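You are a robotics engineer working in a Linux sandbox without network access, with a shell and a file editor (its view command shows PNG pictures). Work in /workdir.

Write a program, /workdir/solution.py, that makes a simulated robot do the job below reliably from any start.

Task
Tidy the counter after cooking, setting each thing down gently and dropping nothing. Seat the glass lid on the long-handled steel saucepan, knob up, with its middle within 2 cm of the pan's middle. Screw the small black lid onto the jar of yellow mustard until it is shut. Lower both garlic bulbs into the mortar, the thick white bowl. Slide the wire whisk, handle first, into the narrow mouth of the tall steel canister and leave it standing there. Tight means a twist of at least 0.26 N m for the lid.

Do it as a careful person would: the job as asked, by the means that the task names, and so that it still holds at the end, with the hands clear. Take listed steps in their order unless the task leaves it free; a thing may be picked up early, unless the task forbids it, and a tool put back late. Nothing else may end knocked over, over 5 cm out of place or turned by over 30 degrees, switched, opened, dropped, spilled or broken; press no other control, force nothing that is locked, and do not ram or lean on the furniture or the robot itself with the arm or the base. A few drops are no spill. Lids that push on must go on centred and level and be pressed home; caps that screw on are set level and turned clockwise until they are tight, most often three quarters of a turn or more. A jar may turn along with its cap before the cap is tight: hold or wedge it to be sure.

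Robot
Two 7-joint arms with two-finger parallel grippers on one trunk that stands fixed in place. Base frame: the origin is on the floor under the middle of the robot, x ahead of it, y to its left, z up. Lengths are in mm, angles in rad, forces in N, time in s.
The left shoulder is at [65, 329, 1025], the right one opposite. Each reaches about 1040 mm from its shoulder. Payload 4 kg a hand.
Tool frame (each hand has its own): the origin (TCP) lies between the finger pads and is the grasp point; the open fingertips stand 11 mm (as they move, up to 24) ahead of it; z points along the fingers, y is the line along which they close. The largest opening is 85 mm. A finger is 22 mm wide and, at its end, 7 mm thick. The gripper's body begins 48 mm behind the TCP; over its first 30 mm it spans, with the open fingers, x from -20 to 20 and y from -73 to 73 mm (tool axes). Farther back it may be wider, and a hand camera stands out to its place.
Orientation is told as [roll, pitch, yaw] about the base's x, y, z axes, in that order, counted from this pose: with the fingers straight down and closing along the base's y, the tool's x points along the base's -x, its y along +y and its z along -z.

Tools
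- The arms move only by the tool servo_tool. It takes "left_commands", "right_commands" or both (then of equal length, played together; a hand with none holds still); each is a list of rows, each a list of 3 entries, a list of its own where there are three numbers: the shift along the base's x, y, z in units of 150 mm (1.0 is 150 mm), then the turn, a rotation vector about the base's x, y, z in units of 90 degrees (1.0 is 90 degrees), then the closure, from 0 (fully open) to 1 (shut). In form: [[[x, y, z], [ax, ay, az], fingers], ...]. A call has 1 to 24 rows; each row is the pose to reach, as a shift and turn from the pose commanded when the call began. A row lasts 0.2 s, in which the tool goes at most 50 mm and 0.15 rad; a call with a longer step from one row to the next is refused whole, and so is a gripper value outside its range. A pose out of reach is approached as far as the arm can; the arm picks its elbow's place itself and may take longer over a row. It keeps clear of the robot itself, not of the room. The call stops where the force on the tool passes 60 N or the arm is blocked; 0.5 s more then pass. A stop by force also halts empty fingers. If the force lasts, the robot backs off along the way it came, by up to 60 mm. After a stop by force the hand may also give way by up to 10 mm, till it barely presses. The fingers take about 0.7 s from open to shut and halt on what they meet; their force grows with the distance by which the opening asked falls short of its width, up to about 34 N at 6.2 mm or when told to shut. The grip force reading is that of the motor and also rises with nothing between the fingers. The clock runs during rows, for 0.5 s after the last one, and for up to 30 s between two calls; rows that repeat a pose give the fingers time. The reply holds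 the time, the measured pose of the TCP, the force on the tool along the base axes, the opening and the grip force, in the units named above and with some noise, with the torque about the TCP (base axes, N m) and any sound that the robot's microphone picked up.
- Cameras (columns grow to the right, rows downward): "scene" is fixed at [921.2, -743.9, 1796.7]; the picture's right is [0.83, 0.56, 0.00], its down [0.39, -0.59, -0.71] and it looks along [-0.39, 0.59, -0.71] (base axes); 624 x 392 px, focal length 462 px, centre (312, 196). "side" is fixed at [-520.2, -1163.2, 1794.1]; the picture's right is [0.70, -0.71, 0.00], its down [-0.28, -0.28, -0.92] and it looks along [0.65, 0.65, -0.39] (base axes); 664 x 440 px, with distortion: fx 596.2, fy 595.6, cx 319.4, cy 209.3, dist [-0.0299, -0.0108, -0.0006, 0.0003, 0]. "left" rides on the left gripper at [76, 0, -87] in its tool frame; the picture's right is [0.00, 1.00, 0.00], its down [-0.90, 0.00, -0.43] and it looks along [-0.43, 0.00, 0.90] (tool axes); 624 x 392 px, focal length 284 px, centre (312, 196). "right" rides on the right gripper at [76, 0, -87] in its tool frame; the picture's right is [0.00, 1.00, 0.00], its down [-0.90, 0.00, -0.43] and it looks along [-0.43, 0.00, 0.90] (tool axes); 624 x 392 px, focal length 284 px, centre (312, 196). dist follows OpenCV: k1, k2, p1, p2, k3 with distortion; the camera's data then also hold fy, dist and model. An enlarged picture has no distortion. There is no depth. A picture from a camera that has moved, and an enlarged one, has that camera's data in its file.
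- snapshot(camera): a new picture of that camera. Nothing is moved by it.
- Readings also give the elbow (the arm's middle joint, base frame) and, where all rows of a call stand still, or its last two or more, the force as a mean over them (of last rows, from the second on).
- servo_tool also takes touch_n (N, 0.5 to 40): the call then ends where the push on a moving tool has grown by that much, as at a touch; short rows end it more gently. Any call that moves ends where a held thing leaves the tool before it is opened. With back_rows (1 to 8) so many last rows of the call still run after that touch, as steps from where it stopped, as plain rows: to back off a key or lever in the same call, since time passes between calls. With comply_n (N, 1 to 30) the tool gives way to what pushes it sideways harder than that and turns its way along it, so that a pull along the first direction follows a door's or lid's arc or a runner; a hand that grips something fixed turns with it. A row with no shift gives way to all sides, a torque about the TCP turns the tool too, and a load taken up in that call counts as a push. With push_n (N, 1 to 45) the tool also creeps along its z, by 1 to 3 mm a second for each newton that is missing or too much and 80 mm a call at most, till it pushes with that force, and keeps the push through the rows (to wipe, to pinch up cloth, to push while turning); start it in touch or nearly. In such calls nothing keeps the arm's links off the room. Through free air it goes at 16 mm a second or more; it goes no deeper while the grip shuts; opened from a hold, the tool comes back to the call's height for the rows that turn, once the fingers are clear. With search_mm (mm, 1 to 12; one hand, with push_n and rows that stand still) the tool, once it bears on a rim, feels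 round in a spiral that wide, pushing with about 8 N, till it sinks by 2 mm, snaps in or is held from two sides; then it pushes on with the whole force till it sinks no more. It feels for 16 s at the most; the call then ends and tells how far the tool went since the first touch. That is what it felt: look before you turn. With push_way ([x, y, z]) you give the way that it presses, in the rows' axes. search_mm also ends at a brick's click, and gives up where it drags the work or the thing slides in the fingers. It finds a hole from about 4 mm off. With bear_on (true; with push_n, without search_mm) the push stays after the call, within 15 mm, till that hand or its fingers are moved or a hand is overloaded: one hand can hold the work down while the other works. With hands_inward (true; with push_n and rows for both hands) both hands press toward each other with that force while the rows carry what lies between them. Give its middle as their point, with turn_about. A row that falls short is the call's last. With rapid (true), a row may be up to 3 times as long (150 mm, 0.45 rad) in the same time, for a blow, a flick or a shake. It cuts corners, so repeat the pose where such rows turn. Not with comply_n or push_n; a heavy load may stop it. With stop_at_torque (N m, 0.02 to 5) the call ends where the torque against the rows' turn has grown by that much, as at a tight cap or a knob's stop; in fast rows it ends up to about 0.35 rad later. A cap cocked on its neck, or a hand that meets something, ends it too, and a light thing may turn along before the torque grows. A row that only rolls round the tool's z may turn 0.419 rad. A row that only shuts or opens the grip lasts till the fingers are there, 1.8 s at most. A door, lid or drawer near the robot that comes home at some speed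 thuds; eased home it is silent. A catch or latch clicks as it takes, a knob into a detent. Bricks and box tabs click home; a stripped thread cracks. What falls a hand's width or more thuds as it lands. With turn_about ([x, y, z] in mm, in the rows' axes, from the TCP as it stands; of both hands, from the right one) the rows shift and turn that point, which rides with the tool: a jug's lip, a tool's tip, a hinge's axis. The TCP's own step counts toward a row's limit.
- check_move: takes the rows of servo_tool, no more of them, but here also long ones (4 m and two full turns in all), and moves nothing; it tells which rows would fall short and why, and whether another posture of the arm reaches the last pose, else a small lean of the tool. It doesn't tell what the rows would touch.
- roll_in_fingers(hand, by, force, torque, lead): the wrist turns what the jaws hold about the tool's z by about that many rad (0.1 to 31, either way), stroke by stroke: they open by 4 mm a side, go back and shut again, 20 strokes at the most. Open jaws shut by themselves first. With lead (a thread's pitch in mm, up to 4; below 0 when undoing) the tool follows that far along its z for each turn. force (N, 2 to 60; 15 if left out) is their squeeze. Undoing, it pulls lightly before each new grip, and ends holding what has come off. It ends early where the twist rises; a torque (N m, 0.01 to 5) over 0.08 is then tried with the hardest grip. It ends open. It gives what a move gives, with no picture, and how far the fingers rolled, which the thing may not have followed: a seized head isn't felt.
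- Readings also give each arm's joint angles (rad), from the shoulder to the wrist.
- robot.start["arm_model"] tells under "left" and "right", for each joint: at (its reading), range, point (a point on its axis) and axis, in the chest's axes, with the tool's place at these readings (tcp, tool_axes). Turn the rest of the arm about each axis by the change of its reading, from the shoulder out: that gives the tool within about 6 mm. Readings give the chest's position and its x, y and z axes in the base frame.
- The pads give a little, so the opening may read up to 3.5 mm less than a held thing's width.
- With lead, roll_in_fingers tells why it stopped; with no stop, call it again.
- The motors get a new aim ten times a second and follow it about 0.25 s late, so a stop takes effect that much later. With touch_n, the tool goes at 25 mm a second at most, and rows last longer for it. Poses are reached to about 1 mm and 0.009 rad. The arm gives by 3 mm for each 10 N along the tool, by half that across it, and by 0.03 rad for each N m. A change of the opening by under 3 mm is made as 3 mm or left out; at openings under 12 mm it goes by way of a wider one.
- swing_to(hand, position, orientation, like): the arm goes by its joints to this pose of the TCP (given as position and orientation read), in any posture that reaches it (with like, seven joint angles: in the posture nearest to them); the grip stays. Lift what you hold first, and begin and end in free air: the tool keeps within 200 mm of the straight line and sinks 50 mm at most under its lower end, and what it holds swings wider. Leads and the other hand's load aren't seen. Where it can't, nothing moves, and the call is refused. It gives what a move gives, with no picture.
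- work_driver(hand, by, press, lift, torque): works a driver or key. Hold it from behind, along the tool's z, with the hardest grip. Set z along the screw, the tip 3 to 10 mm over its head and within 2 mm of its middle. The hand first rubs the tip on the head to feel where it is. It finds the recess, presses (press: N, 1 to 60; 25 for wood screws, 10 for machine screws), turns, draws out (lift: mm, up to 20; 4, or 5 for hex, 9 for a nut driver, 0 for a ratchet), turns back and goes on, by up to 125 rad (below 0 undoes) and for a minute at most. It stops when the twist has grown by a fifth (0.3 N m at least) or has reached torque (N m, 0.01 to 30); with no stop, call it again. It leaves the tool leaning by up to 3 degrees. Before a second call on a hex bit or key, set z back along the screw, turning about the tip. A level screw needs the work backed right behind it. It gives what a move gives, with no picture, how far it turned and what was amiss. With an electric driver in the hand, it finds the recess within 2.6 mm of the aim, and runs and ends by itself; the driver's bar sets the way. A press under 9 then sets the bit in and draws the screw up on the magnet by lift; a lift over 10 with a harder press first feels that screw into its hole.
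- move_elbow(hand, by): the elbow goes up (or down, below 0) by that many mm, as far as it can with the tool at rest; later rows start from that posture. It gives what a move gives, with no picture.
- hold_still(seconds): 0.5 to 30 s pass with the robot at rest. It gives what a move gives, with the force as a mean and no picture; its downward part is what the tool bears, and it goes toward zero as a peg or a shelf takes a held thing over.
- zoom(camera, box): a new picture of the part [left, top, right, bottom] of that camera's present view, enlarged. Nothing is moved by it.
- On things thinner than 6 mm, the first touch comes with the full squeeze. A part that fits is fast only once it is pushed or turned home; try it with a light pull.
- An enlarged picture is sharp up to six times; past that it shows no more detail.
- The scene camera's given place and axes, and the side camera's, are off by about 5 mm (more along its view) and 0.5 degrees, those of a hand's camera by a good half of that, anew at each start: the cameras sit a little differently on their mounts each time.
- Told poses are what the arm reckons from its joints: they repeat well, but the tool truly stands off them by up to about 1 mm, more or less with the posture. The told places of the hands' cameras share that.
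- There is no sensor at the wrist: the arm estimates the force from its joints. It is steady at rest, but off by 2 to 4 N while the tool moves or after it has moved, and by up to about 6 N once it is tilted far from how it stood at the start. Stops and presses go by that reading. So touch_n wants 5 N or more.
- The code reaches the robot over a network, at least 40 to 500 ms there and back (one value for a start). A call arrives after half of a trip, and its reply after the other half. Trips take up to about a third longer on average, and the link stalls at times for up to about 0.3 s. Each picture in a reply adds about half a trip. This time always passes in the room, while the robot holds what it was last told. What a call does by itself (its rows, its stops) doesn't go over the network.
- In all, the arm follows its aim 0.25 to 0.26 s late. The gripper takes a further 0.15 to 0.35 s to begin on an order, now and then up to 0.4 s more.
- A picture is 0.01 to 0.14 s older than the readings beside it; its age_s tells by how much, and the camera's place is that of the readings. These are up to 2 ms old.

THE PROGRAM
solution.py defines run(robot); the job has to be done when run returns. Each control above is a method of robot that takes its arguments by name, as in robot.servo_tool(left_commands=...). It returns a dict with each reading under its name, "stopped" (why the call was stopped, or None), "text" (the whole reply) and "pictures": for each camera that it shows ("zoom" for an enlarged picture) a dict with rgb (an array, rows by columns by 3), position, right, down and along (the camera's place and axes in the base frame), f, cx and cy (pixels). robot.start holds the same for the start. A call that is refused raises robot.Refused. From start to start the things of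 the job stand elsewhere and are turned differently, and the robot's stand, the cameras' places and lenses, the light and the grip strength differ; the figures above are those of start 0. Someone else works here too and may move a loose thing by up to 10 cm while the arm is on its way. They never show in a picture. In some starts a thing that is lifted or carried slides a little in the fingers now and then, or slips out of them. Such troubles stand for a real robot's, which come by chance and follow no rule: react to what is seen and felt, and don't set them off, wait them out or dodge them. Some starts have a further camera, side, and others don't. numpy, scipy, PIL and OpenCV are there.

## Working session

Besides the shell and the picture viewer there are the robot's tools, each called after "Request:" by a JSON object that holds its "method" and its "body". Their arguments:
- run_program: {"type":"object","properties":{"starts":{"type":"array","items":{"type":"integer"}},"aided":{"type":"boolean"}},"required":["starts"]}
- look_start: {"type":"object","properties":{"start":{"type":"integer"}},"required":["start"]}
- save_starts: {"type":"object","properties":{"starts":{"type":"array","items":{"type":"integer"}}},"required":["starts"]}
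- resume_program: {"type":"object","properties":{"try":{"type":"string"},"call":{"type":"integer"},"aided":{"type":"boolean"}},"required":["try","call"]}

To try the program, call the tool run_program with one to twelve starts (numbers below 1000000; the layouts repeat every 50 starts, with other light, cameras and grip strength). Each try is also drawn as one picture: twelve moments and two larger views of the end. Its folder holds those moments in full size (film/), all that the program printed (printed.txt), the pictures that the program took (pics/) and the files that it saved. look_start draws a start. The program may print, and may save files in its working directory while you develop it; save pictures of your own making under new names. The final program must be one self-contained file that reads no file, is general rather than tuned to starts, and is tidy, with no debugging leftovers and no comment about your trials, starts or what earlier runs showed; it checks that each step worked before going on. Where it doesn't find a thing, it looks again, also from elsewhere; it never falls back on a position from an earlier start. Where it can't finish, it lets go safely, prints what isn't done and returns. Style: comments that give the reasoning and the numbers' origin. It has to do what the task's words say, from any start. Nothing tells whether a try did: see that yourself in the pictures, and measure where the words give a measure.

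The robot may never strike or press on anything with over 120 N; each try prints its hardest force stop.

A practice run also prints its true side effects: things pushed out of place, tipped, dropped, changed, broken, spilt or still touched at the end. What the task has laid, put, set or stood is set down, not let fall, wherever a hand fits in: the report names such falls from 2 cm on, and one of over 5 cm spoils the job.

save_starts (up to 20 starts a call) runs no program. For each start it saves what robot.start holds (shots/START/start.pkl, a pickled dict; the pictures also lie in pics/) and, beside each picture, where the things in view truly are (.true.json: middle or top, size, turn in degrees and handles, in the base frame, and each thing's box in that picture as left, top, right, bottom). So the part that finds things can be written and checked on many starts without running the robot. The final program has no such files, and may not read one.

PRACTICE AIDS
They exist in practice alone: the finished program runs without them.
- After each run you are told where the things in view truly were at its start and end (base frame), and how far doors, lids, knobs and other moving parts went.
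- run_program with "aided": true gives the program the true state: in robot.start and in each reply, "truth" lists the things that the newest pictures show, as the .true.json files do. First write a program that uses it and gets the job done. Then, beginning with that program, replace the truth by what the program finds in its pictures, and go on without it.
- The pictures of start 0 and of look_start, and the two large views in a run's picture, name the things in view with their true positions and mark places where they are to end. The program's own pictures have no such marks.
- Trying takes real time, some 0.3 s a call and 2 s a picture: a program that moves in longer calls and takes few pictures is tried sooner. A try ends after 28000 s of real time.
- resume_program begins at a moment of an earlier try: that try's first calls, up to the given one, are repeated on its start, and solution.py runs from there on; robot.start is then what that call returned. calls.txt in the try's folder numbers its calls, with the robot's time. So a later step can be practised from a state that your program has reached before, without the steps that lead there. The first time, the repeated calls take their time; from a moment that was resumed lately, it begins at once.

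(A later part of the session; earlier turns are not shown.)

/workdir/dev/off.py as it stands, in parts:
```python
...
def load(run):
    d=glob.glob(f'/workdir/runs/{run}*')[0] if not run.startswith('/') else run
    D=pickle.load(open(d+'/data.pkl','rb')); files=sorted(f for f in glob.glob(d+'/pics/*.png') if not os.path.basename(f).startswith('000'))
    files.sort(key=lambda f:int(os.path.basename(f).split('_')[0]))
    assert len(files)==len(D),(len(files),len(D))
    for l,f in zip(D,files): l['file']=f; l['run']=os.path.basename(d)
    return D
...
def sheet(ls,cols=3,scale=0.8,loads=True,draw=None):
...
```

```bash
cd /workdir; cat src/g_steps.py; cat dev/wrap.py dev/off.py dev/lg.sh dev/ed.py build.sh
```

```text
# ---------------------------------------------------------------- the steps

def grips(arm, point, ahead, tilts, best_tilt, cost=0.0):
    """Ways to grip a round thing, as (cost, arm, pose); the cost is in mm of room given up for it."""
    straight = bearing(point - arm.shoulder)
    return [(cost + 0.05 * abs(aside) + 0.12 * abs(tilt - best_tilt), arm,
             pose_at(point, straight + aside, tilt, held=ahead * Z))
            for aside in range(-100, 101, 10) for tilt in tilts]


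def viewpoint(arm, target, direction, distance, height):
    """A pose that has the camera look at a target toward about this direction, or None."""
    camera = target - distance * heading(direction) + height * Z
    for aside in (0, 10, 20, 30):    # the picture is wide enough for the hand to point past it
        azimuth = direction + np.clip(bearing(camera - arm.shoulder) - direction, -aside, aside)
        pose = pose_at(camera, azimuth, 52, held=CAMERA)
        if arm.reaches(pose):
            return pose
    return None


def either(model, cover, rise):
    """A model for a vessel that may by now have its cover on."""
    return lambda views, places, slack: np.maximum(model(views, places, slack),
                                                   cover(views, above(places, rise), slack))


def seat_glass_lid(kitchen):
    lid, pan, left, right = kitchen.lid, kitchen.pan, kitchen.left, kitchen.right
    kitchen.need(pan)
    if lid.place is None:    # after a failed attempt it may lie askew on the pan
        lid.place = above(pan.place, LID_RISE)
        kitchen.inspect(lid)
    elif kitchen.spare is None:
        kitchen.spare = lid.place

    def over_pan(tilt, held, height=0.0):
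        return pose_at(above(pan.place, LID_RISE + height), bearing(pan.place - left.shoulder), tilt, held=held)

    def options(place):
        # The lid stays level only if the tilt is kept, so that has to reach the pan too, with some
        # to spare. Past 46 the pads' corners would meet the glass.
        tilts = [tilt for tilt in range(30, 46, 4) if left.reaches(shifted(over_pan(tilt, 12 * Z, 130), 50 * X))]
        return grips(left, above(place, KNOB_HEIGHT), 12, tilts + [46], 34)

    _, foot = kitchen.pick(lid, options, 66, 2 * KNOB_RADIUS)
    tilt, pan.model = left.pose[4], either(like_pan, like_lid, LID_RISE)
    # The lid hides the pan from the hand that carries it, so the other hand watches from the side.
    for _ in range(5):
        right.engaged = False
        kitchen.travel(left, left.within_reach(over_pan(tilt, foot, 60)))
        kitchen.travel(right, viewpoint(right, pan.place, 60, 260, 360))
        right.engaged = True
        if not kitchen.has_moved(pan, right, by=6):
            break
    else:
        raise Trouble("the saucepan does not stay in its place")
    rests = kitchen.set_down(left, over_pan(tilt, foot))
    if not -10 < rests < 12:
        raise Trouble("the glass lid did not come to rest on the saucepan")
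    kitchen.release(left, 25, (backed(left.pose, 100) - left.pose)[:3])
    middle = pan.place
    score, place = lid.refine(kitchen.look(left), above(middle, LID_RISE))
    right.engaged = False
    if score < SURE or apart(place, middle) > 10:    # half of what the task allows
        raise Trouble("the glass lid is not seated")
    kitchen.things.remove(lid)
    pan.place = middle
    pan.shape += [(radius, LID_RISE + height, bore) for radius, height, bore in lid.shape]


def garlic_grips(kitchen, destination):
    """Ways to grip a bulb, preferring the arm that needs to stretch less at the destination."""
    def options(place):
        # With the bulb's middle 14 ahead of the TCP, the fingertips stay 6 above the counter.
        return [option for arm in kitchen.arms if apart(arm.shoulder, destination) < 1000
                for option in grips(arm, above(place, GARLIC_MIDDLE), 14, range(0, 56, 5), 30,
                                    0.05 * max(apart(arm.shoulder, destination) - 780, 0))]
    return options


HOLD_TILT, HOLD_HEIGHT, HOLD_OPENING = 75, 42, 80    # so the holding hand is 10 clear of the counter
STROKE = 41    # half a stroke of the screwing hand; within it the two hands stay 10 apart


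def jar_hold(place, azimuth):
    return pose_at(above(place, HOLD_HEIGHT), azimuth, HOLD_TILT, held=8 * Z)


def plan_hold(kitchen):
    """From where to hold the jar and where to slide it for the left hand, which reaches only so far
    when it points straight down. Tells the azimuth, that shift, and the hand's way as points."""
    jar, left, right = kitchen.jar, kitchen.left, kitchen.right
    fixed = kitchen.posts(jar, kitchen.cap, *kitchen.bulbs)
    bulbs = [bulb.posts(bulb.place) for bulb in kitchen.bulbs if bulb.place is not None]
    waiting = np.array([[*above(kitchen.spare, 400), 80, 0]])    # the left hand, with the black lid
    hand = np.concatenate(hand_parts(HOLD_OPENING))
    screwing = np.concatenate([radius * spokes(24) + height * Z for radius, height in ((47, 79), (52, 92), (72, 122))])
    spots = []
    for shift in grid(*[np.arange(-144, 145, 12.0)] * 2, [0]):
        spot = jar.place + shift
        if spot[0] > kitchen.edge + 60 and left.reaches(pose_at(above(spot, 150), 0, 0)):
            track = np.concatenate([jar.outline(jar.place + part * shift) for part in (0.4, 0.7, 1)] + [spot + screwing])
            room = min(gap(track, fixed), 10)
            if room > 2:
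                spots.append((0.04 * np.linalg.norm(shift) - room, shift, track))
    plans = []
    for cost, shift, track in sorted(spots, key=lambda spot: spot[0])[:12]:
        for azimuth in range(-20, 71, 5):
            hold = jar_hold(jar.place, azimuth)
            poses = [backed(hold, distance) for distance in (100, 50, 0)] + [shifted(hold, shift / 2), shifted(hold, shift)]
            if all(right.reaches(pose) for pose in poses):
                way = np.concatenate([in_room(hand, pose) for pose in poses])
                room = min(gap(way, np.concatenate([fixed, waiting])), 14)
                way = np.concatenate([way, track])
                rooms = np.array([gap(way, posts) for posts in bulbs])
                in_the_way = rooms < 7    # moving a bulb aside is worth 10 mm of room
                if room > 4:
                    plans.append((cost + 0.03 * abs(azimuth - 25) + 10 * in_the_way.sum()
                                  - rooms[~in_the_way].min(initial=room), azimuth, shift, way))
    if not plans:
        raise Trouble("there is no room to hold the jar")
    return min(plans, key=lambda plan: plan[0])[1:]


def set_aside(kitchen, bulb, way):
    """Move a bulb out of the holding hand's way, to where the glass lid lay."""
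    others = kitchen.posts(bulb)
    spots = [spot for spot in kitchen.spare + grid(*[np.arange(-60, 61, 15.0)] * 2, [0]) if spot[0] > kitchen.edge + 60]
    spot = max(spots, key=lambda spot: min(gap(way, bulb.posts(spot)), 30)
               + gap(spot + 45 * spokes(12), others) - 0.05 * apart(spot, kitchen.spare))
    arm, foot = kitchen.pick(bulb, garlic_grips(kitchen, spot), 68, 2 * GARLIC_RADIUS)
    options = grips(arm, above(spot, GARLIC_MIDDLE), 14, range(0, 56, 5), arm.pose[4])
    pose = kitchen.best_grip(bulb, options, 68)[1]
    kitchen.travel(arm, shifted(pose, 30 * Z))
    kitchen.set_down(arm, pose)
    kitchen.release(arm, 16, (backed(pose, 100) - pose)[:3])
    bulb.place = spot
    kitchen.has_moved(bulb, arm)


def close_jar(kitchen):
    jar, cap, left, right = kitchen.jar, kitchen.cap, kitchen.left, kitchen.right
    kitchen.inspect(jar)
    for _ in range(4):
        azimuth, shift, way = plan_hold(kitchen)
        in_the_way = [bulb for bulb in kitchen.bulbs if bulb.place is not None and gap(way, bulb.posts(bulb.place)) < 7]
        if not in_the_way:
            break
        set_aside(kitchen, in_the_way[0], way)
    kitchen.park(right)
    right.swing(STAGE, wrist=-0.8)
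    right.engaged = True

    # The black lid lies where the holding hand comes in, so it is picked up first.
    def options(place):
        # With the TCP 23 up, the closed fingertips end 1.5 above the counter.
        return grips(left, above(place, 23), 0, [0], 0)

    _, foot = kitchen.pick(cap, options, 68, 2 * CAP_RADIUS)
    left.taken_at = pose_at(kitchen.spare, 45, 0, held=foot)
    kitchen.travel(left, kitchen.lifted(left, left.taken_at, 20))
    jar.model = either(like_jar, like_cap, CAP_RISE)
    kitchen.grip(jar, lambda place: [(0, right, jar_hold(place, azimuth))], HOLD_OPENING, 2 * JAR_RADIUS)
    home = right.pose
    right.move(shifted(home, shift), speed=10)
    jar.place = jar.place + shift
    try:
        screw_on(kitchen, azimuth, foot)
    finally:
        kitchen.let_go(left)
        right.move(home, speed=10)
        jar.place = jar.place - shift
        kitchen.release(right, 20, (backed(home, 80) - home)[:3])
    kitchen.things.remove(cap)


def screw_on(kitchen, azimuth, foot):
    jar, left, right = kitchen.jar, kitchen.left, kitchen.right

    def over_jar(height, held=foot, aside=STROKE):
        return pose_at(above(jar.place, CAP_RISE + height), azimuth + aside, 0, held=held)

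    kitchen.look(right, at=jar)
    high = left.within_reach(over_jar(115))
    left.move(shifted(left.pose, (high - left.pose)[2] * Z))
    left.move(high)
    kitchen.look(left, at=jar)
    left.move(over_jar(60))
    kitchen.look(left)
    rests = kitchen.set_down(left, over_jar(0))
    left.taken_at = None
    rolled = 0.0
    for _ in range(3):
        reply = left.call("roll_in_fingers", hand=left.name, by=7.5, force=30, torque=0.42, lead=4)
        rolled += reply["fingers rolled"]
        if reply["stopped"]:
            break
    left.load = np.empty((0, 3))
    kitchen.look(right)
    kitchen.release(left, 0, 60 * Z)
    kitchen.look(right)
    if rolled < 3.5:
        raise Trouble("the black lid jammed")


def release_pose(kitchen, arm, middle, inside):
    """The pose at which a bulb is let go lowest in the mortar, given the offsets of those inside."""
    mortar = kitchen.mortar
    hand = np.concatenate(hand_parts(2 * GARLIC_RADIUS + 10))[::2]
    posts = kitchen.posts()
    posts = posts[np.hypot(*(posts[:, :2] - mortar.place[:2]).T) < 330]
    floor, choices = MORTAR_FLOOR + GARLIC_MIDDLE, []
    for aside, tilt, along, across in grid([-16, 0, 16], range(20, 61, 5), range(-26, 27, 4), [-14, 0, 14]):
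        azimuth = bearing(mortar.place - arm.shoulder) + aside
        offset = along * heading(azimuth) + across * heading(azimuth + 90)
        if np.linalg.norm(offset) > 27:    # the flat of the floor ends there
            continue
        pose = pose_at(above(mortar.place + offset, floor), azimuth, tilt, held=middle)
        if not arm.reaches(pose) or not arm.reaches(shifted(pose, 75 * Z - 15 * heading(azimuth))):
            continue
        on_top = max([np.sqrt(max(46 ** 2 - apart(offset, other) ** 2, 0)) for other in inside], default=0)
        fall = max(on_top, 3 - headroom(in_room(hand, pose), posts, 3))
        # The first bulb goes to the far side, which leaves the near one to the second.
        choices.append((fall + 0.02 * abs(aside) + 0.05 * abs(tilt - arm.pose[4]) - (0 if inside else 0.5 * along),
                        shifted(pose, fall * Z)))
    if not choices:
        raise Trouble("the mortar is out of reach")
    return min(choices, key=lambda choice: choice[0])[1]


def bulbs_inside(kitchen, views):
    """The offsets from the mortar's middle of the bulbs that are seen in it."""
    floor, found = above(kitchen.mortar.place, MORTAR_FLOOR), []
    for score, place in sorted((kitchen.bulbs[0].refine(views, floor + 22 * spoke) for spoke in spokes(6)),
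                               key=lambda fit: -fit[0]):
        if score > 0.3 and apart(place, floor) < 42 and all(apart(place - floor, other) > 30 for other in found):
            found.append(place - floor)
    return found


def stow_garlic(kitchen):
    mortar, inside = kitchen.mortar, []
    kitchen.need(mortar)
    for bulb in [bulb for bulb in kitchen.bulbs if bulb in kitchen.things]:
        arm, _ = kitchen.pick(bulb, garlic_grips(kitchen, mortar.place), 68, 2 * GARLIC_RADIUS)
        middle = 14 * Z
        for _ in range(5):
            pose = release_pose(kitchen, arm, middle, inside)
            # From just before the rim, the camera sees past the bulb in the hand into the mortar.
            before = pose_at(above(mortar.place, 135) - 85 * heading(pose[3]), *pose[3:], held=middle)
            kitchen.travel(arm, kitchen.lifted(arm, before, 15))
            if not kitchen.has_moved(mortar, arm, by=8) and not kitchen.has_moved(mortar, arm, by=3):
                break
        else:
            raise Trouble("the mortar does not stay in its place")
        pose = release_pose(kitchen, arm, middle, inside)
        arm.move(arm.within_reach(kitchen.lifted(arm, shifted(pose, 40 * Z), 40)))
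        kitchen.pictures(arm)
        arm.move(shifted(pose, 35 * Z), speed=15)
        arm.feel(shifted(pose, -2 * Z), 8)
        kitchen.release(arm, 10, 50 * Z)
        kitchen.travel(arm, kitchen.lifted(arm, before, 15))
        inside = bulbs_inside(kitchen, kitchen.look(arm)) or [in_room(middle, pose) - mortar.place]
        kitchen.things.remove(bulb)


WIRE_GRIP = 212.0    # from the butt: the wires are 36 wide there and stay out of the canister


def hanging_whisk(views, pose, way):
    """The held whisk as (score, butt, way) in the tool frame, given the way it had when gripped."""
    def whisks(rows):
        # It can sag and swivel between the pads (in degrees) and slide along and across them.
        ways = Rotation.from_euler("yz", rows[:, :2], degrees=True).apply(way)
        return (10 + rows[:, 3:]) * Z - (WIRE_GRIP + rows[:, 2:3]) * ways, ways

    def score(rows, slack):
        butts, ways = whisks(rows)
        return like_whisk(views, in_room(butts, pose), ways @ attitude(*pose[3:]).T, max(3 * slack, 1.5))

    coarse = grid(np.arange(-30, 30.1, 1.5), np.arange(-9, 9.1, 1.5), [-16, -8, 0, 8, 16], [-10, -5, 0, 5, 10])
    best, value = climb(score, coarse[np.argmax(score(coarse, 1.5))], [1, 1, 4, 2.5], 0.1)
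    return (value, *[part[0] for part in whisks(best[None])])


def sheathe_whisk(kitchen):
    whisk, canister, left, right = kitchen.whisk, kitchen.canister, kitchen.left, kitchen.right
    kitchen.need(canister, whisk)
    lay = []

    def options(place):
        butt, way = lying(place)
        lay[:] = butt, way
        point = np.array([*(butt + WIRE_GRIP * way)[:2], COUNTER + 21])
        return [(0.12 * abs(tilt - 10) + 0.3 * abs(lean), right, pose_at(point, place[3], tilt, lean, held=10 * Z))
                for tilt in range(-30, 46, 5) for lean in (-16, -8, 0, 8, 16)]

    kitchen.pick(whisk, options, 62, 36)
    way = lay[1] @ attitude(*right.taken_at[3:])
    butt = 10 * Z - WIRE_GRIP * way

    def upright(height):
        """The pose that has the whisk plumb, with its butt this high over the canister's foot."""
        tilt, lean = np.degrees(np.arctan2(way[0], -way[2])), np.degrees(np.arcsin(way[1]))
        return pose_at(above(canister.place, height), azimuth, tilt, -lean, held=butt)

    # The canister is too near the shoulder to be faced squarely: the hand comes from its right.
    for azimuth in range(20, 80, 5):
        if np.linalg.norm(backed(upright(0), right.HAND)[:3] - right.shoulder) > 440:
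            break
    kitchen.travel(right, upright(CANISTER_HEIGHT + 30))
    for _ in range(3):
        views = []
        for direction in (-35, -80):
            kitchen.travel(left, viewpoint(left, canister.place, direction, 240, 450))
            views += [View(picture, kitchen.hidden(False), left.fix) for picture in kitchen.pictures(left)]
        views += [View(picture, kitchen.hidden(False), right.fix) for picture in kitchen.pictures(right)]
        canister.place = kitchen.track(canister, views)[1]
        score, butt, way = hanging_whisk(views, right.pose, way)
        left.engaged = True
        right.move(upright(CANISTER_HEIGHT + 20))
        break
    kitchen.pictures(left)
    if right.feel(upright(CANISTER_HEIGHT - 30), 0, step=3):
        raise Trouble("the whisk missed the mouth")
    right.move(upright(30), speed=12)
    right.feel(upright(-12), 24)
    kitchen.release(right, 85, (backed(right.pose, 80) - right.pose)[:3])
    kitchen.pictures(left, right)
    left.engaged = False
    kitchen.things.remove(whisk)
    canister.shape.append((70, WHISK_LENGTH + 10, 0))


TRIES = 2
STEPS = ((seat_glass_lid, "the glass lid is not on the saucepan"),
         (close_jar, "the mustard jar is not shut"),
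         (stow_garlic, "the garlic is not all in the mortar"),
         (sheathe_whisk, "the whisk does not stand in the canister"))


def run(robot):
    kitchen, surveys, undone = Kitchen(robot), 0, []
    for arm in kitchen.arms:    # the starting posture is close to a joint's limit
        arm.swing(arm.home)
    fresh = False
    for step, failure in STEPS:
        for _ in range(TRIES):
            try:
                if not fresh:
                    kitchen.survey(surveys)
                    surveys, fresh = surveys + 1, True
                step(kitchen)
                break
            except Trouble as trouble:
                print(f"Trying again: {trouble}.")
                fresh = False
                for arm in kitchen.arms:
                    kitchen.let_go(arm)
        else:
            undone.append(failure)
    for arm in kitchen.arms:
        kitchen.park(arm)
    print("Not done: " + "; ".join(undone) + "." if undone else "All done.")


# ======== development wrapper (not part of the final program)
import pickle as _pk, traceback as _tb, sys as _sys, time as _time
_LOG = open('log.txt', 'w'); _DATA = []; _N = [0]; _T = {}
def _log(*a): print(*a, file=_LOG, flush=True)
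def _f(v, d=0): return '[' + ' '.join(f'{x:.{d}f}' for x in np.ravel(v)) + ']'
_NAMES = {'glass lid': 'saucepan lid', 'saucepan': 'saucepan', 'black lid': 'lid', 'jar': 'mustard jar', 'garlic': 'garlic bulb', 'mortar': 'mortar', 'whisk': 'whisk', 'canister': 'steel canister'}
def _where():
    names = [f.name for f in _tb.extract_stack() if f.name not in ('call', '_call', '_where', '<module>', 'run', '_run', 'play', 'follow', '<listcomp>', '_w') and f.filename == _where.__code__.co_filename]
    return '>'.join(names[-4:])
_call0 = Arm.call
def _call(self, control, **kw):
    r = _call0(self, control, **kw); _N[0] += 1
    if control == 'snapshot':
        t = r.get('truth'); t = (t['things'] if isinstance(t, dict) else t) or []
        _T.clear()
        for x in t: _T.setdefault(x['name'], []).append(x)
        K = _K[0]; p = r['pictures'][kw['camera']]
        _DATA.append(dict(n=_N[0], cam=kw['camera'], where=_where(), truth=t, pic={k: v for k, v in p.items() if k != 'rgb'},
                          arms={a.name: dict(pose=a.pose, opening=a.opening, elbow=a.reading('elbow'), fix=a.fix, load=a.load) for a in K.arms},
                          places={th.name + str(i): th.place for i, th in enumerate(K.things)}))
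        held = [(x['name'], _f(in_tool(np.array(x['centre']), a.pose)), x['tilt']) for a in K.arms if len(a.load) for x in t if x['name'] in _NAMES.values() and np.linalg.norm(np.array(x['centre']) - a.pose[:3]) < 80]
        _log(_N[0], 'PIC', kw['camera'], _where(), held or '')
    elif control != 'hold_still':
        a = self
        _log(_N[0], f"t{r.get('clock'):.0f}", a.name[0].upper(), control[:5], _where(), _f(a.pose, 1), f'w{a.opening:.1f}', 'F' + _f(a.reading('wrist_force')), 'q' + _f(a.reading('joint angles'), 1),
             ('STOP ' + str(r['stopped'])[:90]) if r.get('stopped') else '', r.get('fingers rolled', ''), r.get('sound', '') or r.get('sounds', ''))
    return r
Arm.call = _call
_K = []
_init0 = Kitchen.__init__
def _init(self, robot): _init0(self, robot); _K.append(self)
Kitchen.__init__ = _init
def _state(k):
    out = []
    for th in k.things:
        if th.score > LIKELY and th.place is not None:
            e = ''
            if _NAMES.get(th.name) in _T:
                e = _f(min((th.place[:2] - np.array(x['centre'][:2]) + ([0, 83] if th.name == 'saucepan' else 0) for x in _T[_NAMES[th.name]]), key=np.linalg.norm), 1)
            out.append(f'{th.name}{_f(np.delete(th.place, 2))}{th.score:.2f}{e}')
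    _log('      ', ' '.join(out))
def _after(cls, name, fn):
    f0 = getattr(cls, name) if cls else globals()[name]
    def _w(*a, **k):
        r = f0(*a, **k); fn(r, *a); return r
    setattr(cls, name, _w) if cls else globals().__setitem__(name, _w)
_after(Kitchen, 'look', lambda r, k, *a: _state(k))

_after(Kitchen, 'survey', lambda r, k, *a: _log('   SURVEY edge', k.edge, [(th.name, None if th.place is None else _f(th.place), round(th.score, 2)) for th in k.things]))
_after(Kitchen, 'set_down', lambda r, *a: _log('   rests', round(r, 1)))
for _n, _fn in dict(plan_hold=lambda r, *a: _log('   HOLD', r[0], _f(r[1])), bulbs_inside=lambda r, *a: _log('   inside', [_f(x) for x in r], [x['centre'] for x in _T.get('garlic bulb', [])], [x['centre'] for x in _T.get('mortar', [])]),
                    hanging_whisk=lambda r, v, pose, *a: _log('   WHISK', round(r[0], 2), _f(r[1], 1), _f(r[2], 3), 'centre', _f(in_room(r[1] + 147 * r[2], pose), 1), [(x['centre'], x['tilt']) for x in _T.get('whisk', [])])).items():
    if _n in globals(): _after(None, _n, _fn)
_t0 = Trouble.__init__
def _ti(self, *a): _t0(self, *a); _log('   TROUBLE', a, _where())
Trouble.__init__ = _ti
_run = run
def run(robot):
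    try: _run(robot)
    except Exception: _log(_tb.format_exc()); print(_tb.format_exc()[-600:])
    finally: _pk.dump(_DATA, open('data.pkl', 'wb')); _log('cpu', _time.process_time())
import pickle,glob,sys,os,numpy as np,cv2
exec(''.join(open(f).read() for f in sorted(glob.glob('/workdir/src/[a-z]_*.py'))))
def load(run):
    d=glob.glob(f'/workdir/runs/{run}*')[0] if not run.startswith('/') else run
    D=pickle.load(open(d+'/data.pkl','rb')); files=sorted(f for f in glob.glob(d+'/pics/*.png') if not os.path.basename(f).startswith('000'))
    files.sort(key=lambda f:int(os.path.basename(f).split('_')[0]))
    assert len(files)==len(D),(len(files),len(D))
    for l,f in zip(D,files): l['file']=f; l['run']=os.path.basename(d)
    return D
def hid(l,loads=True):
    o=[]
    for a in l['arms'].values():
        o+=[in_room(p,a['pose']) for p in hand_parts(a['opening'])]+[tube_points(backed(a['pose'],309.5)[:3],a['elbow'],46)]
        if loads: o.append(in_room(a['load'],a['pose']))
    return o
def view(l,loads=True,fix=None):
    p=dict(l['pic'],rgb=cv2.imread(l['file'])[...,::-1])
    return View(p,hid(l,loads),l['arms'][l['cam']]['fix'] if fix is None else fix)
def tru(l,name): return [np.array(x['centre']) for x in l['truth'] if x['name']==name]
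def sheet(ls,cols=3,scale=0.8,loads=True,draw=None):
    ims=[]
    for l in ls:
        im=cv2.imread(l['file']); v=view(l,loads)
        c,_=cv2.findContours((v.clear<0.5).astype(np.uint8),cv2.RETR_LIST,cv2.CHAIN_APPROX_SIMPLE); cv2.drawContours(im,c,-1,(0,0,255),1)
        if draw: draw(im,v,l)
        cv2.putText(im,f"{l['run'][-10:]} {l['n']} {l['cam']}",(4,14),0,0.5,(0,255,255)); ims.append(im)
    while len(ims)%cols: ims.append(ims[0]*0)
    m=np.vstack([np.hstack(ims[i:i+cols]) for i in range(0,len(ims),cols)])
    cv2.imwrite('/tmp/m1.png',cv2.resize(m,None,fx=scale,fy=scale,interpolation=cv2.INTER_AREA))
def dots(im,v,pts,c=(0,255,0)):
    for p in v.pixels(np.reshape(pts,(-1,3))): cv2.circle(im,(int(p[0]),int(p[1])),1,c,-1)
#!/bin/bash
# lg.sh run from to : compact log between call numbers
awk -v a=$2 -v b=$3 '{ if ($1 ~ /^[0-9]+$/) n=$1; if (n>=a && n<=b) print }' /workdir/runs/$1*/log.txt | sed -e 's/>pictures//; s/has_moved>look/look/; s/ servo / /; s/stopped in row/row/; s/the force on the tool changed by.*/touch/' | cut -c1-${4:-210}
def sub(p,*pairs):
    p='/workdir/'+p; s=open(p).read()
    for a,b in pairs:
        if isinstance(a,tuple):
            i=s.index(a[0]); j=s.index(a[1],i) if a[1] else len(s); s=s[:i]+b+s[j:]
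        else:
            assert a in s,a
            s=s.replace(a,b)
    open(p,'w').write(s)
#!/bin/bash
cd /workdir
cat src/[a-z]_*.py > /tmp/final.py
if [ "$1" = final ]; then cp /tmp/final.py solution.py; else cat /tmp/final.py dev/wrap.py > solution.py; fi
python3 -m pyflakes /tmp/final.py 2>/dev/null; python3 -c "import ast;ast.parse(open('solution.py').read())"; wc -l /tmp/final.py
```

```bash
cd /workdir; ls runs | tail -8; dev/lg.sh 016_start0 40 200 190 | grep -v "PIC" | cut -c1-190 | head -120
```

```text
014_start67
014_start68
014_start69
015_start0
016_start0
016_start1
016_start4
016_start9
40 t87 L let_go>release>move [548.8 207.9 1041.5 -14.1 33.7 0.1] w16.0 F[0 -1 -2] q[0.2 0.1 0.0 1.9 -0.0 0.5 0.0]   
41 t91 L let_go>park>travel [430.3 420.1 1285.2 -0.2 42.0 -0.1] w16.0 F[0 -0 -2] q[0.1 -0.3 0.3 1.6 -0.1 1.2 0.3]   
42 t93 L let_go>park>open_to [430.3 420.2 1285.0 -0.2 42.0 -0.1] w85.0 F[0 -0 -2] q[0.1 -0.3 0.3 1.6 -0.1 1.2 0.3]   
44 t97 L survey>travel [569.9 339.6 1289.4 0.3 42.2 0.1] w85.0 F[-0 1 -2] q[0.1 -0.0 0.1 1.3 -0.0 1.1 0.0]   
47 t102 L survey>travel [570.3 99.6 1290.2 -10.2 41.9 0.0] w85.0 F[-0 1 -1] q[0.4 0.1 -0.1 1.2 0.3 1.2 -0.4]   
50 t108 L survey>travel>park>travel [429.6 419.9 1285.1 -0.2 42.1 0.0] w85.0 F[1 0 -2] q[0.2 -0.3 0.4 1.6 -0.0 1.1 0.2]   
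51 t109 L survey>travel>park>open_to [429.9 419.7 1284.9 -0.1 42.1 0.1] w85.0 F[1 0 -2] q[0.2 -0.3 0.4 1.6 -0.0 1.1 0.2]   
52 t113 R survey>travel [570.4 -79.9 1290.4 10.0 41.9 0.0] w85.0 F[-0 -5 -2] q[0.2 0.2 -0.6 1.1 0.5 1.2 -0.6]   
55 t118 R survey>travel [569.8 -319.8 1289.5 0.3 42.1 -0.1] w85.0 F[0 -2 0] q[-0.3 0.0 -0.3 1.3 0.0 1.1 -0.0]   
58 t125 R survey>inspect>travel [642.7 -182.0 1098.1 14.0 25.2 -0.1] w85.0 F[-0 -2 2] q[-0.0 0.4 -0.4 1.3 0.2 1.0 -0.2]   
       black lid[551 61]0.66[0.8 0.8] whisk[701 -171 0]0.87[2.9 2.4] garlic[732 -88]1.10[-2.5 1.2] garlic[610 -89]0.98[-2.2 0.2]
   SURVEY edge 495.0 [('toaster', '[866 -358 915]', 0.0), ('glass lid', '[582 200 915]', 0.0), ('saucepan', '[770 171 915]', 0.0), ('canister', '[620 -462 915]', 0.0), ('black lid', '[551 61
61 t131 R grip>travel>park>travel [430.1 -420.0 1285.4 0.2 41.5 0.2] w85.0 F[1 -2 -2] q[-0.5 -0.3 0.0 1.6 -0.4 1.2 0.5]   
62 t132 R grip>travel>park>open_to [430.1 -420.0 1285.4 0.3 41.5 0.2] w85.0 F[1 -2 -1] q[-0.5 -0.3 0.0 1.6 -0.4 1.2 0.5]   
63 t136 L seat_glass_lid>pick>grip>travel [520.9 215.3 1060.1 -14.1 33.9 0.1] w85.0 F[-1 -1 0] q[0.4 0.0 0.1 2.0 -0.0 0.6 0.0]   
64 t137 L seat_glass_lid>pick>grip>open_to [521.0 215.4 1060.2 -14.0 33.9 0.0] w66.5 F[-1 -0 0] q[0.4 0.0 0.1 2.0 -0.0 0.6 0.0]   
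       glass lid[580 200]0.91[-0.5 0.5] black lid[551 61]0.80[0.8 0.8] jar[650 91]0.98[0.0 0.8] garlic[610 -89]0.74[-2.2 0.2]
67 t140 L seat_glass_lid>pick>grip>move [547.1 207.8 1017.7 -14.0 33.8 0.0] w66.5 F[-0 1 -0] q[0.3 0.1 0.1 2.0 -0.1 0.4 0.1]   
       glass lid[580 199]0.95[-0.5 0.2] black lid[551 61]0.72[0.8 0.8] jar[650 91]0.97[0.0 0.8]
70 t143 L seat_glass_lid>pick>grip>move [554.7 206.1 1005.2 -14.0 33.8 0.0] w66.5 F[-1 1 -1] q[0.3 0.2 0.1 2.0 -0.1 0.4 0.1]   
71 t146 L pick>grip>feel>creep [574.0 201.0 977.4 -14.1 34.2 -0.3] w66.5 F[-1 0 -0] q[0.3 0.3 0.1 2.0 -0.1 0.3 0.1]   
72 t148 L seat_glass_lid>pick>grip>open_to [573.9 201.1 977.6 -14.1 34.2 -0.3] w40.8 F[-1 0 0] q[0.3 0.3 0.1 2.0 -0.1 0.3 0.1]   
73 t150 L seat_glass_lid>pick>move [574.5 200.5 997.3 -14.1 34.1 -0.3] w40.8 F[0 0 -5] q[0.3 0.2 0.1 1.9 -0.1 0.4 0.1]   
74 t154 L seat_glass_lid>travel [763.9 171.7 1123.1 -12.6 34.4 0.0] w40.8 F[-0 1 -4] q[0.3 0.6 0.2 1.0 -0.1 1.0 0.1]   
75 t159 R seat_glass_lid>travel [651.1 -35.1 1161.3 60.1 52.1 -0.2] w85.0 F[1 -5 -2] q[-0.0 0.4 -0.3 1.3 -0.7 0.8 1.2]   
       saucepan[773 171]0.63[2.8 1.2] jar[650 91]0.88[0.0 0.8] mortar[860 -38]0.79[0.2 -1.0] garlic[732 -88]1.19[-2.5 1.2]
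78 t162 L seat_glass_lid>set_down>move [766.2 172.2 1085.7 -12.6 34.0 0.3] w40.8 F[0 0 -3] q[0.3 0.6 0.1 1.1 -0.1 0.9 0.1]   
79 t166 L seat_glass_lid>set_down>feel>creep [765.0 172.0 1066.7 -12.6 33.9 0.0] w40.8 F[-1 -1 -2] q[0.3 0.6 0.1 1.1 -0.1 0.8 0.1] STOP row 14 (left hand): touch
   rests 3.1
80 t167 L seat_glass_lid>release>open_to [766.1 172.9 1066.4 -12.6 33.9 -0.1] w65.5 F[1 0 -0] q[0.3 0.6 0.1 1.1 -0.1 0.8 0.1]   
81 t170 L seat_glass_lid>release>move [711.9 185.0 1148.9 -12.5 33.8 -0.1] w65.5 F[-1 -0 -1] q[0.3 0.4 0.1 1.1 -0.1 1.0 0.1]   
       saucepan[773 171]0.83[2.8 1.2] mortar[860 -38]0.75[0.2 -1.0] garlic[732 -88]0.72[-2.5 1.2] garlic[617 -85]0.62[5.2 4.2]
84 t176 R inspect>travel>park>travel [429.7 -419.7 1285.2 -0.0 42.0 0.0] w85.0 F[2 -4 -2] q[-0.4 -0.3 0.0 1.6 -0.3 1.2 0.5]   
85 t177 R inspect>travel>park>open_to [429.8 -419.6 1285.0 -0.0 42.0 0.0] w85.0 F[2 -4 -2] q[-0.4 -0.3 0.0 1.6 -0.3 1.2 0.5]   
86 t180 L close_jar>inspect>travel [594.9 112.8 1133.9 -22.0 25.1 0.0] w65.5 F[0 0 0] q[0.4 0.3 0.1 1.3 -0.0 1.1 0.0]   
       saucepan[773 171]0.72[2.8 1.2] black lid[551 61]0.89[0.8 0.8] jar[650 90]0.84[-0.5 0.0] garlic[732 -88]0.90[-2.5 1.2] garlic[609 -89]0.76[-2.8 0.2]
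   HOLD 25 [-12 0 0]
89 t189 R swing close_jar>swing [600.3 -200.0 1265.0 15.1 91.9 -0.2] w85.0 F[4 -6 -1] q[-0.2 0.0 -0.4 2.2 0.1 -0.7 -0.1]   
90 t192 L close_jar>pick>grip>travel [550.9 60.9 1038.1 -28.7 0.1 -0.1] w65.5 F[-1 -1 2] q[0.5 0.6 0.0 1.0 -0.0 1.5 0.0]   
91 t193 L close_jar>pick>grip>open_to [550.9 60.9 1038.2 -28.7 0.1 -0.1] w68.8 F[-1 -1 2] q[0.5 0.6 0.0 1.0 -0.0 1.5 0.0]   
       black lid[550 60]0.82[0.2 0.5] jar[650 90]0.83[-0.5 0.0]
94 t196 L close_jar>pick>grip>move [549.9 60.5 988.8 -29.2 -0.0 -0.1] w68.8 F[-1 -0 0] q[0.5 0.6 0.0 1.1 -0.0 1.4 0.0]   
       black lid[550 60]0.83[-0.2 0.5] jar[650 90]0.77[-0.5 0.0]
97 t199 L close_jar>pick>grip>move [550.4 60.5 971.8 -28.7 -0.0 -0.1] w68.8 F[-0 -2 1] q[0.5 0.6 0.0 1.2 -0.0 1.3 0.0]   
98 t202 L pick>grip>feel>creep [549.3 60.7 938.5 -28.7 -0.0 -0.1] w68.8 F[1 -1 1] q[0.5 0.7 0.0 1.2 -0.0 1.2 0.0]   
99 t204 L close_jar>pick>grip>open_to [548.9 61.0 938.4 -28.7 -0.1 0.4] w50.8 F[0 -1 1] q[0.5 0.7 0.0 1.2 -0.0 1.2 0.0]   
100 t206 L close_jar>pick>move [549.3 60.6 958.6 -28.7 -0.0 0.4] w50.8 F[0 -1 1] q[0.5 0.7 0.0 1.2 -0.0 1.3 0.0]   
101 t211 L close_jar>travel [588.6 257.8 1061.1 44.2 -0.2 -0.3] w50.8 F[0 -1 1] q[0.3 0.6 0.4 1.1 -0.2 1.5 -0.8]   
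102 t214 L close_jar>travel [588.9 259.5 952.8 44.9 -0.2 -0.3] w50.8 F[-1 -1 0] q[0.3 0.6 0.3 1.3 -0.2 1.2 -0.8]   
103 t218 R close_jar>grip>travel [554.8 46.1 984.4 24.8 75.2 0.4] w85.0 F[2 -4 0] q[0.4 0.7 -0.6 2.2 -0.5 -1.2 0.5]   
104 t220 R close_jar>grip>open_to [554.8 46.0 984.2 25.0 75.2 0.4] w80.5 F[2 -4 0] q[0.4 0.7 -0.6 2.2 -0.5 -1.2 0.5]   
       jar[648 88]0.51[-2.2 -1.5] garlic[732 -88]0.56[-2.5 1.2]
107 t223 R close_jar>grip>move [597.6 64.6 972.4 24.8 74.9 -0.2] w80.0 F[1 -6 -0] q[0.4 0.8 -0.6 2.1 -0.5 -1.1 0.5]   
       jar[653 90]0.59[2.8 0.5] garlic[732 -88]0.63[-2.5 1.2]
110 t226 R close_jar>grip>move [553.2 44.6 985.5 24.9 74.9 -0.2] w80.5 F[4 -6 1] q[0.4 0.7 -0.6 2.2 -0.5 -1.2 0.5]   
111 t228 R close_jar>grip>travel>move [557.5 45.9 984.7 25.2 75.3 0.3] w80.5 F[2 -5 0] q[0.4 0.7 -0.6 2.2 -0.5 -1.2 0.5]   
112 t229 R close_jar>grip>open_to [557.6 45.8 984.6 25.2 75.3 0.2] w80.5 F[2 -5 1] q[0.4 0.7 -0.6 2.2 -0.5 -1.2 0.5]   
       jar[648 88]0.53[-2.2 -1.5] garlic[732 -88]0.54[-2.5 1.2]
115 t232 R close_jar>grip>move [597.5 64.5 971.5 25.1 74.8 0.1] w80.5 F[2 -4 -2] q[0.4 0.8 -0.6 2.1 -0.5 -1.1 0.5]   
       jar[652 90]0.57[2.5 0.5] garlic[732 -88]0.62[-2.5 1.2]
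118 t235 R close_jar>grip>move [552.9 44.8 985.4 25.1 74.9 -0.3] w80.5 F[2 -5 -2] q[0.4 0.7 -0.6 2.2 -0.5 -1.2 0.5]   
119 t237 R close_jar>grip>travel>move [558.8 46.5 984.6 24.7 75.2 0.1] w80.0 F[-0 -7 -1] q[0.4 0.7 -0.6 2.2 -0.5 -1.2 0.5]   
120 t237 R close_jar>grip>open_to [558.5 46.5 984.7 24.7 75.2 0.1] w80.0 F[-0 -7 -1] q[0.4 0.7 -0.6 2.2 -0.5 -1.2 0.5]   
       jar[647 88]0.47[-3.0 -2.0] garlic[732 -88]0.54[-2.5 1.2]
123 t241 R close_jar>grip>move [596.2 64.3 971.7 25.1 74.7 -0.0] w80.5 F[-0 -6 -0] q[0.4 0.8 -0.6 2.1 -0.5 -1.1 0.5]   
       jar[648 89]0.51[-2.5 -1.2] garlic[732 -88]0.62[-2.5 1.2]
126 t244 R close_jar>grip>move [610.0 71.0 968.2 25.1 75.2 0.0] w80.0 F[1 -5 0] q[0.4 0.8 -0.6 2.0 -0.5 -1.1 0.5]   
127 t246 R close_jar>grip>feel>creep [640.6 85.5 958.8 25.0 74.7 -0.1] w80.0 F[-0 -6 1] q[0.4 0.9 -0.5 1.9 -0.5 -1.1 0.6]   
128 t248 R close_jar>grip>open_to [640.7 85.3 959.0 25.0 74.8 0.0] w59.2 F[-0 -6 2] q[0.4 0.9 -0.5 1.9 -0.5 -1.1 0.6]   
129 t249 R close_jar>move [629.3 85.8 958.8 25.0 74.8 0.0] w59.2 F[4 -5 -0] q[0.4 0.9 -0.6 2.0 -0.5 -1.1 0.6]   
       jar[639 91]0.81[1.0 0.2]
132 t254 L close_jar>screw_on>move [589.0 259.9 1132.8 44.9 -0.2 -0.3] w50.8 F[-1 -1 1] q[0.3 0.6 0.3 0.8 -0.2 1.8 -0.8]   
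133 t257 L close_jar>screw_on>move [606.8 103.1 1132.1 66.1 0.3 0.2] w50.8 F[1 -1 0] q[0.5 0.8 0.4 0.3 -0.3 2.0 -1.5]   
       jar[641 99]0.51[3.2 7.8] mortar[860 -38]0.50[0.2 -1.0] whisk[701 -171 0]0.52[2.9 2.4] garlic[732 -88]0.70[-2.5 1.2]
136 t260 L close_jar>screw_on>move [641.6 97.6 1076.9 66.1 -0.0 -0.1] w50.8 F[-1 -1 1] q[0.4 0.9 0.4 0.4 -0.3 1.9 -1.5]   
       jar[641 99]0.54[3.2 7.8]
139 t264 L close_jar>screw_on>set_down>move [639.9 97.9 1039.0 66.1 -0.0 -0.1] w50.8 F[0 -2 1] q[0.5 0.8 0.4 0.6 -0.3 1.7 -1.4]   
140 t266 L screw_on>set_down>feel>creep [640.7 97.9 1024.8 66.0 -0.0 0.0] w50.8 F[-1 -0 2] q[0.5 0.8 0.4 0.7 -0.3 1.7 -1.4] STOP row 11 (left hand): touch
141 t268 L screw_on>set_down>feel>move [639.9 98.0 1029.0 66.1 -0.0 -0.1] w50.8 F[-1 1 1] q[0.5 0.8 0.4 0.7 -0.3 1.7 -1.4]   
142 t269 L screw_on>set_down>feel>creep [640.1 98.0 1024.4 66.1 -0.0 -0.1] w50.8 F[0 -0 2] q[0.5 0.8 0.4 0.7 -0.3 1.7 -1.4] STOP row 6 (left hand): touch
   rests 7.0
143 t295 L roll_ close_jar>screw_on [642.4 99.6 1024.9 -4.6 -0.2 -0.2] w0.0 F[-0 -1 1] q[0.4 0.8 0.1 0.6 -0.1 1.7 -0.3] STOP the grip shut on nothing 4.363 
       jar[641 99]0.72[3.2 7.8]
146 t297 L close_jar>screw_on>release>open_to [642.5 99.7 1024.9 -4.6 -0.2 -0.2] w0.0 F[-0 -0 1] q[0.4 0.8 0.1 0.6 -0.1 1.7 -0.3]   
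147 t299 L close_jar>screw_on>release>move [642.7 99.3 1083.8 -4.6 -0.2 -0.2] w0.0 F[-1 -1 2] q[0.4 0.9 0.1 0.3 -0.1 1.9 -0.3]   
       jar[638 91]0.65[0.2 0.2]
151 t303 L close_jar>let_go>release>open_to [642.5 99.3 1084.1 -4.6 -0.2 -0.2] w16.0 F[-1 -1 2] q[0.4 0.9 0.1 0.3 -0.1 1.9 -0.3]   
152 t304 L close_jar>let_go>release>move [642.5 99.9 1097.7 -4.6 -0.1 -0.2] w16.0 F[-1 -2 2] q[0.4 1.0 0.1 0.1 -0.1 2.1 -0.3]   
   TROUBLE ('the left hand did not get there: out of reach',) let_go>release>move>_ti
154 t310 L let_go>park>travel [430.1 419.4 1285.1 -0.1 41.8 0.0] w16.0 F[-1 0 -2] q[0.1 -0.3 0.3 1.6 -0.1 1.2 0.3]   
155 t312 L let_go>park>open_to [430.2 419.4 1285.0 -0.1 41.8 0.0] w85.0 F[-0 0 -2] q[0.1 -0.3 0.3 1.6 -0.1 1.2 0.3]   
157 t315 R let_go>release>open_to [629.0 85.9 958.8 25.0 74.7 -0.1] w76.0 F[2 -4 -0] q[0.4 0.9 -0.5 2.0 -0.5 -1.1 0.6]   
158 t316 R let_go>release>move [585.2 65.5 972.2 25.1 74.8 -0.0] w76.0 F[2 -7 -2] q[0.4 0.8 -0.6 2.1 -0.5 -1.2 0.5]   
159 t322 R let_go>park>travel [599.7 -200.4 1264.6 15.0 91.6 0.1] w76.0 F[4 -4 -1] q[-0.3 0.0 -0.5 2.2 0.1 -0.7 -0.1]   
160 t328 R swing let_go>park>swing [430.3 -419.7 1285.1 -0.2 41.9 -0.2] w76.0 F[0 -2 -0] q[-0.1 -0.3 0.2 1.6 -0.2 1.2 0.4]   
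161 t329 R let_go>park>open_to [430.2 -419.6 1285.2 -0.1 41.9 -0.2] w84.8 F[1 -2 -0] q[-0.1 -0.3 0.2 1.6 -0.2 1.2 0.4]   
162 t332 L survey>travel [479.6 230.1 1290.2 0.4 49.1 0.3] w85.0 F[-1 0 -1] q[-0.1 -0.2 -0.4 1.6 0.2 1.0 -0.4]   
165 t337 L survey>travel [479.9 -10.1 1289.4 -9.7 48.7 -0.2] w85.0 F[1 0 -1] q[0.3 0.2 -0.9 1.3 0.9 1.3 -1.0]   
168 t344 L survey>travel>park>travel [431.0 420.1 1284.5 -0.6 42.4 -0.2] w85.0 F[-0 -0 -1] q[0.0 -0.3 0.3 1.6 -0.1 1.1 0.3]   
169 t344 L survey>travel>park>open_to [430.9 420.0 1284.7 -0.6 42.4 -0.2] w85.0 F[-0 -0 -1] q[0.0 -0.3 0.3 1.6 -0.1 1.1 0.3]   
170 t348 R survey>travel [479.8 -191.0 1289.6 10.2 49.1 0.0] w84.8 F[1 -3 -1] q[-0.1 -0.2 -0.4 1.6 0.0 0.9 -0.1]   
173 t352 R survey>travel [480.5 -430.7 1289.8 0.1 49.0 0.2] w84.8 F[1 -2 -1] q[-0.1 -0.3 0.3 1.6 -0.3 1.0 0.4]   
176 t356 R inspect>travel>park>travel [429.7 -420.3 1285.0 -0.1 41.9 0.0] w84.8 F[-0 -2 -2] q[-0.1 -0.3 0.2 1.6 -0.2 1.2 0.4]   
177 t357 R inspect>travel>park>open_to [430.0 -420.2 1284.8 0.1 41.9 0.0] w84.8 F[-0 -2 -2] q[-0.1 -0.3 0.2 1.6 -0.2 1.2 0.4]   
178 t362 L survey>inspect>travel [717.4 188.8 1186.3 -12.0 25.0 0.2] w85.0 F[-1 0 -0] q[0.2 0.6 0.1 0.6 -0.0 1.5 0.0]   
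       saucepan[770 170]0.75[0.2 0.5] jar[638 91]0.60[-0.5 0.2] mortar[862 -36]0.80[2.0 0.5] whisk[700 -174 2]0.66[2.4 -1.3] garlic[733 -88]0.73[-1.8 1.2] garlic[609 -89]0.63[-3.0 0.2]
       saucepan[770 170]0.74[0.0 0.5] jar[638 91]0.65[-0.5 0.2] mortar[862 -36]0.83[2.0 0.5] whisk[700 -174 2]0.66[2.4 -1.3] garlic[733 -88]0.75[-1.8 1.2] garlic[609 -89]0.61[-3.0 0.2]
183 t370 L inspect>travel>park>travel [430.3 420.4 1285.3 -0.0 41.9 -0.1] w85.0 F[-0 -1 -1] q[-0.0 -0.3 0.3 1.6 -0.1 1.2 0.3]   
184 t370 L inspect>travel>park>open_to [430.5 420.3 1285.1 -0.1 41.8 -0.2] w85.0 F[-0 -1 -1] q[-0.0 -0.3 0.3 1.6 -0.1 1.2 0.3]   
185 t376 R survey>inspect>travel [786.8 -63.9 1120.3 20.0 35.0 -0.2] w84.8 F[-1 -3 -2] q[0.3 0.7 -0.1 0.7 0.1 1.1 -0.0]   
       saucepan[770 182]0.77[-0.5 11.8] mortar[861 -37]0.88[0.8 0.2] garlic[733 -88]1.08[-1.8 1.2]
188 t381 R survey>inspect>travel [642.7 -188.5 1099.0 13.7 25.0 -0.1] w84.8 F[-2 -2 1] q[0.2 0.4 -0.1 1.3 0.1 1.0 -0.0]   
       whisk[699 -170 -0]0.85[1.4 2.9] garlic[733 -88]1.07[-1.8 1.2] garlic[609 -89]0.85[-3.0 0.2]
   SURVEY edge 495.0 [('toaster', '[864 -358 915]', 0.0), ('saucepan', '[770 182 915]', 0.0), ('canister', '[621 -462 915]', 0.0), ('black lid', None, 0.0), ('jar', '[638 91 915]', 0.32), ('
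191 t388 R inspect>travel>park>travel [430.1 -420.1 1284.6 0.1 41.7 0.2] w84.8 F[1 -2 -1] q[-0.1 -0.3 0.2 1.6 -0.2 1.2 0.4]   
192 t388 R inspect>travel>park>open_to [430.1 -420.2 1284.4 0.1 41.7 0.2] w84.8 F[1 -2 -1] q[-0.1 -0.3 0.2 1.6 -0.2 1.2 0.4]   
193 t393 L close_jar>inspect>travel [582.5 113.2 1133.9 -22.0 25.4 0.4] w85.0 F[-1 -1 -1] q[0.3 0.3 -0.1 1.3 0.1 1.1 -0.1]   
       saucepan[770 182]0.61[-0.5 11.8] jar[638 91]0.88[-0.5 -0.2] garlic[733 -88]0.84[-1.8 1.2] garlic[609 -89]0.79[-3.0 0.2]
   HOLD 25 [0 0 0]
196 t402 R swing close_jar>swing [600.2 -200.3 1264.8 15.0 91.9 -0.1] w84.8 F[2 -5 -2] q[-0.2 0.0 -0.3 2.2 0.1 -0.7 -0.1]   
```

```bash
cd /workdir; cat > /tmp/a.py <<'E'
exec(open('dev/off.py').read())
D=load('016_start0')
ls=[l for l in D if 100<=l['n']<=150]
print([(l['n'],l['cam']) for l in ls])
ls=[l for l in ls if l['n'] in (106,109,131,135,138,145,149)]
sheet(ls,cols=2,scale=1.0)
E
python3 /tmp/a.py; dev/lg.sh 016_start1 0 400 190 | grep -n -i "screw_on\|rests\|HOLD\|TROUBLE" | cut -c1-220
```

```text
[(106, 'right'), (109, 'right'), (114, 'right'), (117, 'right'), (122, 'right'), (125, 'right'), (131, 'right'), (135, 'left'), (138, 'left'), (145, 'right'), (149, 'right')]
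18:   TROUBLE ('the whisk is not where it seemed to be',) survey>inspect>has_moved>_ti
42:   rests 2.3
52:   HOLD 25 [-36 24 0]
78:79 PIC right close_jar>screw_on>look [('lid', '[1 1 16]', 0)]
80:80 t169 L close_jar>screw_on>move [637.8 307.8 1131.4 44.8 -0.1 -0.1] w50.9 F[-0 1 -1] q[0.1 0.7 0.2 0.5 -0.1 1.9 -0.8]   
81:81 t172 L close_jar>screw_on>move [631.6 173.1 1131.4 66.0 0.3 0.2] w50.9 F[-1 0 -0] q[0.3 0.8 0.2 0.3 -0.2 2.0 -1.4]   
82:83 PIC left close_jar>screw_on>look [('lid', '[1 0 16]', 1)]
84:84 t175 L close_jar>screw_on>move [664.5 162.6 1076.1 66.1 0.1 -0.2] w50.9 F[1 2 -2] q[0.3 0.9 0.2 0.4 -0.2 1.9 -1.4]   
85:86 PIC left close_jar>screw_on>look [('lid', '[1 0 16]', 0)]
87:87 t178 L close_jar>screw_on>set_down>move [664.3 162.2 1038.5 66.0 -0.4 0.0] w50.9 F[1 0 -3] q[0.3 0.8 0.2 0.6 -0.2 1.7 -1.4]   
88:88 t181 L screw_on>set_down>feel>creep [664.4 163.0 1016.8 66.1 -0.2 0.4] w50.9 F[1 -0 1] q[0.3 0.8 0.2 0.7 -0.1 1.7 -1.4] STOP row 14 (left hand): touch
89:   rests 0.3
90:89 t211 L roll_ close_jar>screw_on [665.2 163.3 1014.0 -22.4 0.1 -0.2] w74.8 F[-1 1 0] q[0.2 0.8 -0.1 0.7 0.0 1.6 0.1] STOP the twist at the wrist rose to the torque asked for 4.59 
91:91 PIC right close_jar>screw_on>look 
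93:92 t214 L close_jar>screw_on>release>open_to [665.2 163.4 1014.0 -22.4 0.1 -0.2] w74.8 F[-1 1 1] q[0.2 0.8 -0.1 0.7 0.0 1.6 0.1]   
94:93 t215 L close_jar>screw_on>release>move [665.0 163.4 1073.7 -22.4 0.1 -0.2] w74.8 F[-0 0 -3] q[0.3 0.9 -0.0 0.4 0.0 1.9 0.1]   
95:95 PIC right close_jar>screw_on>look 
158:   TROUBLE ('the whisk is not to be seen',) sheathe_whisk>need>_ti
191:   TROUBLE ('there is no room to grip the whisk',) pick>grip>best_grip>_ti
```

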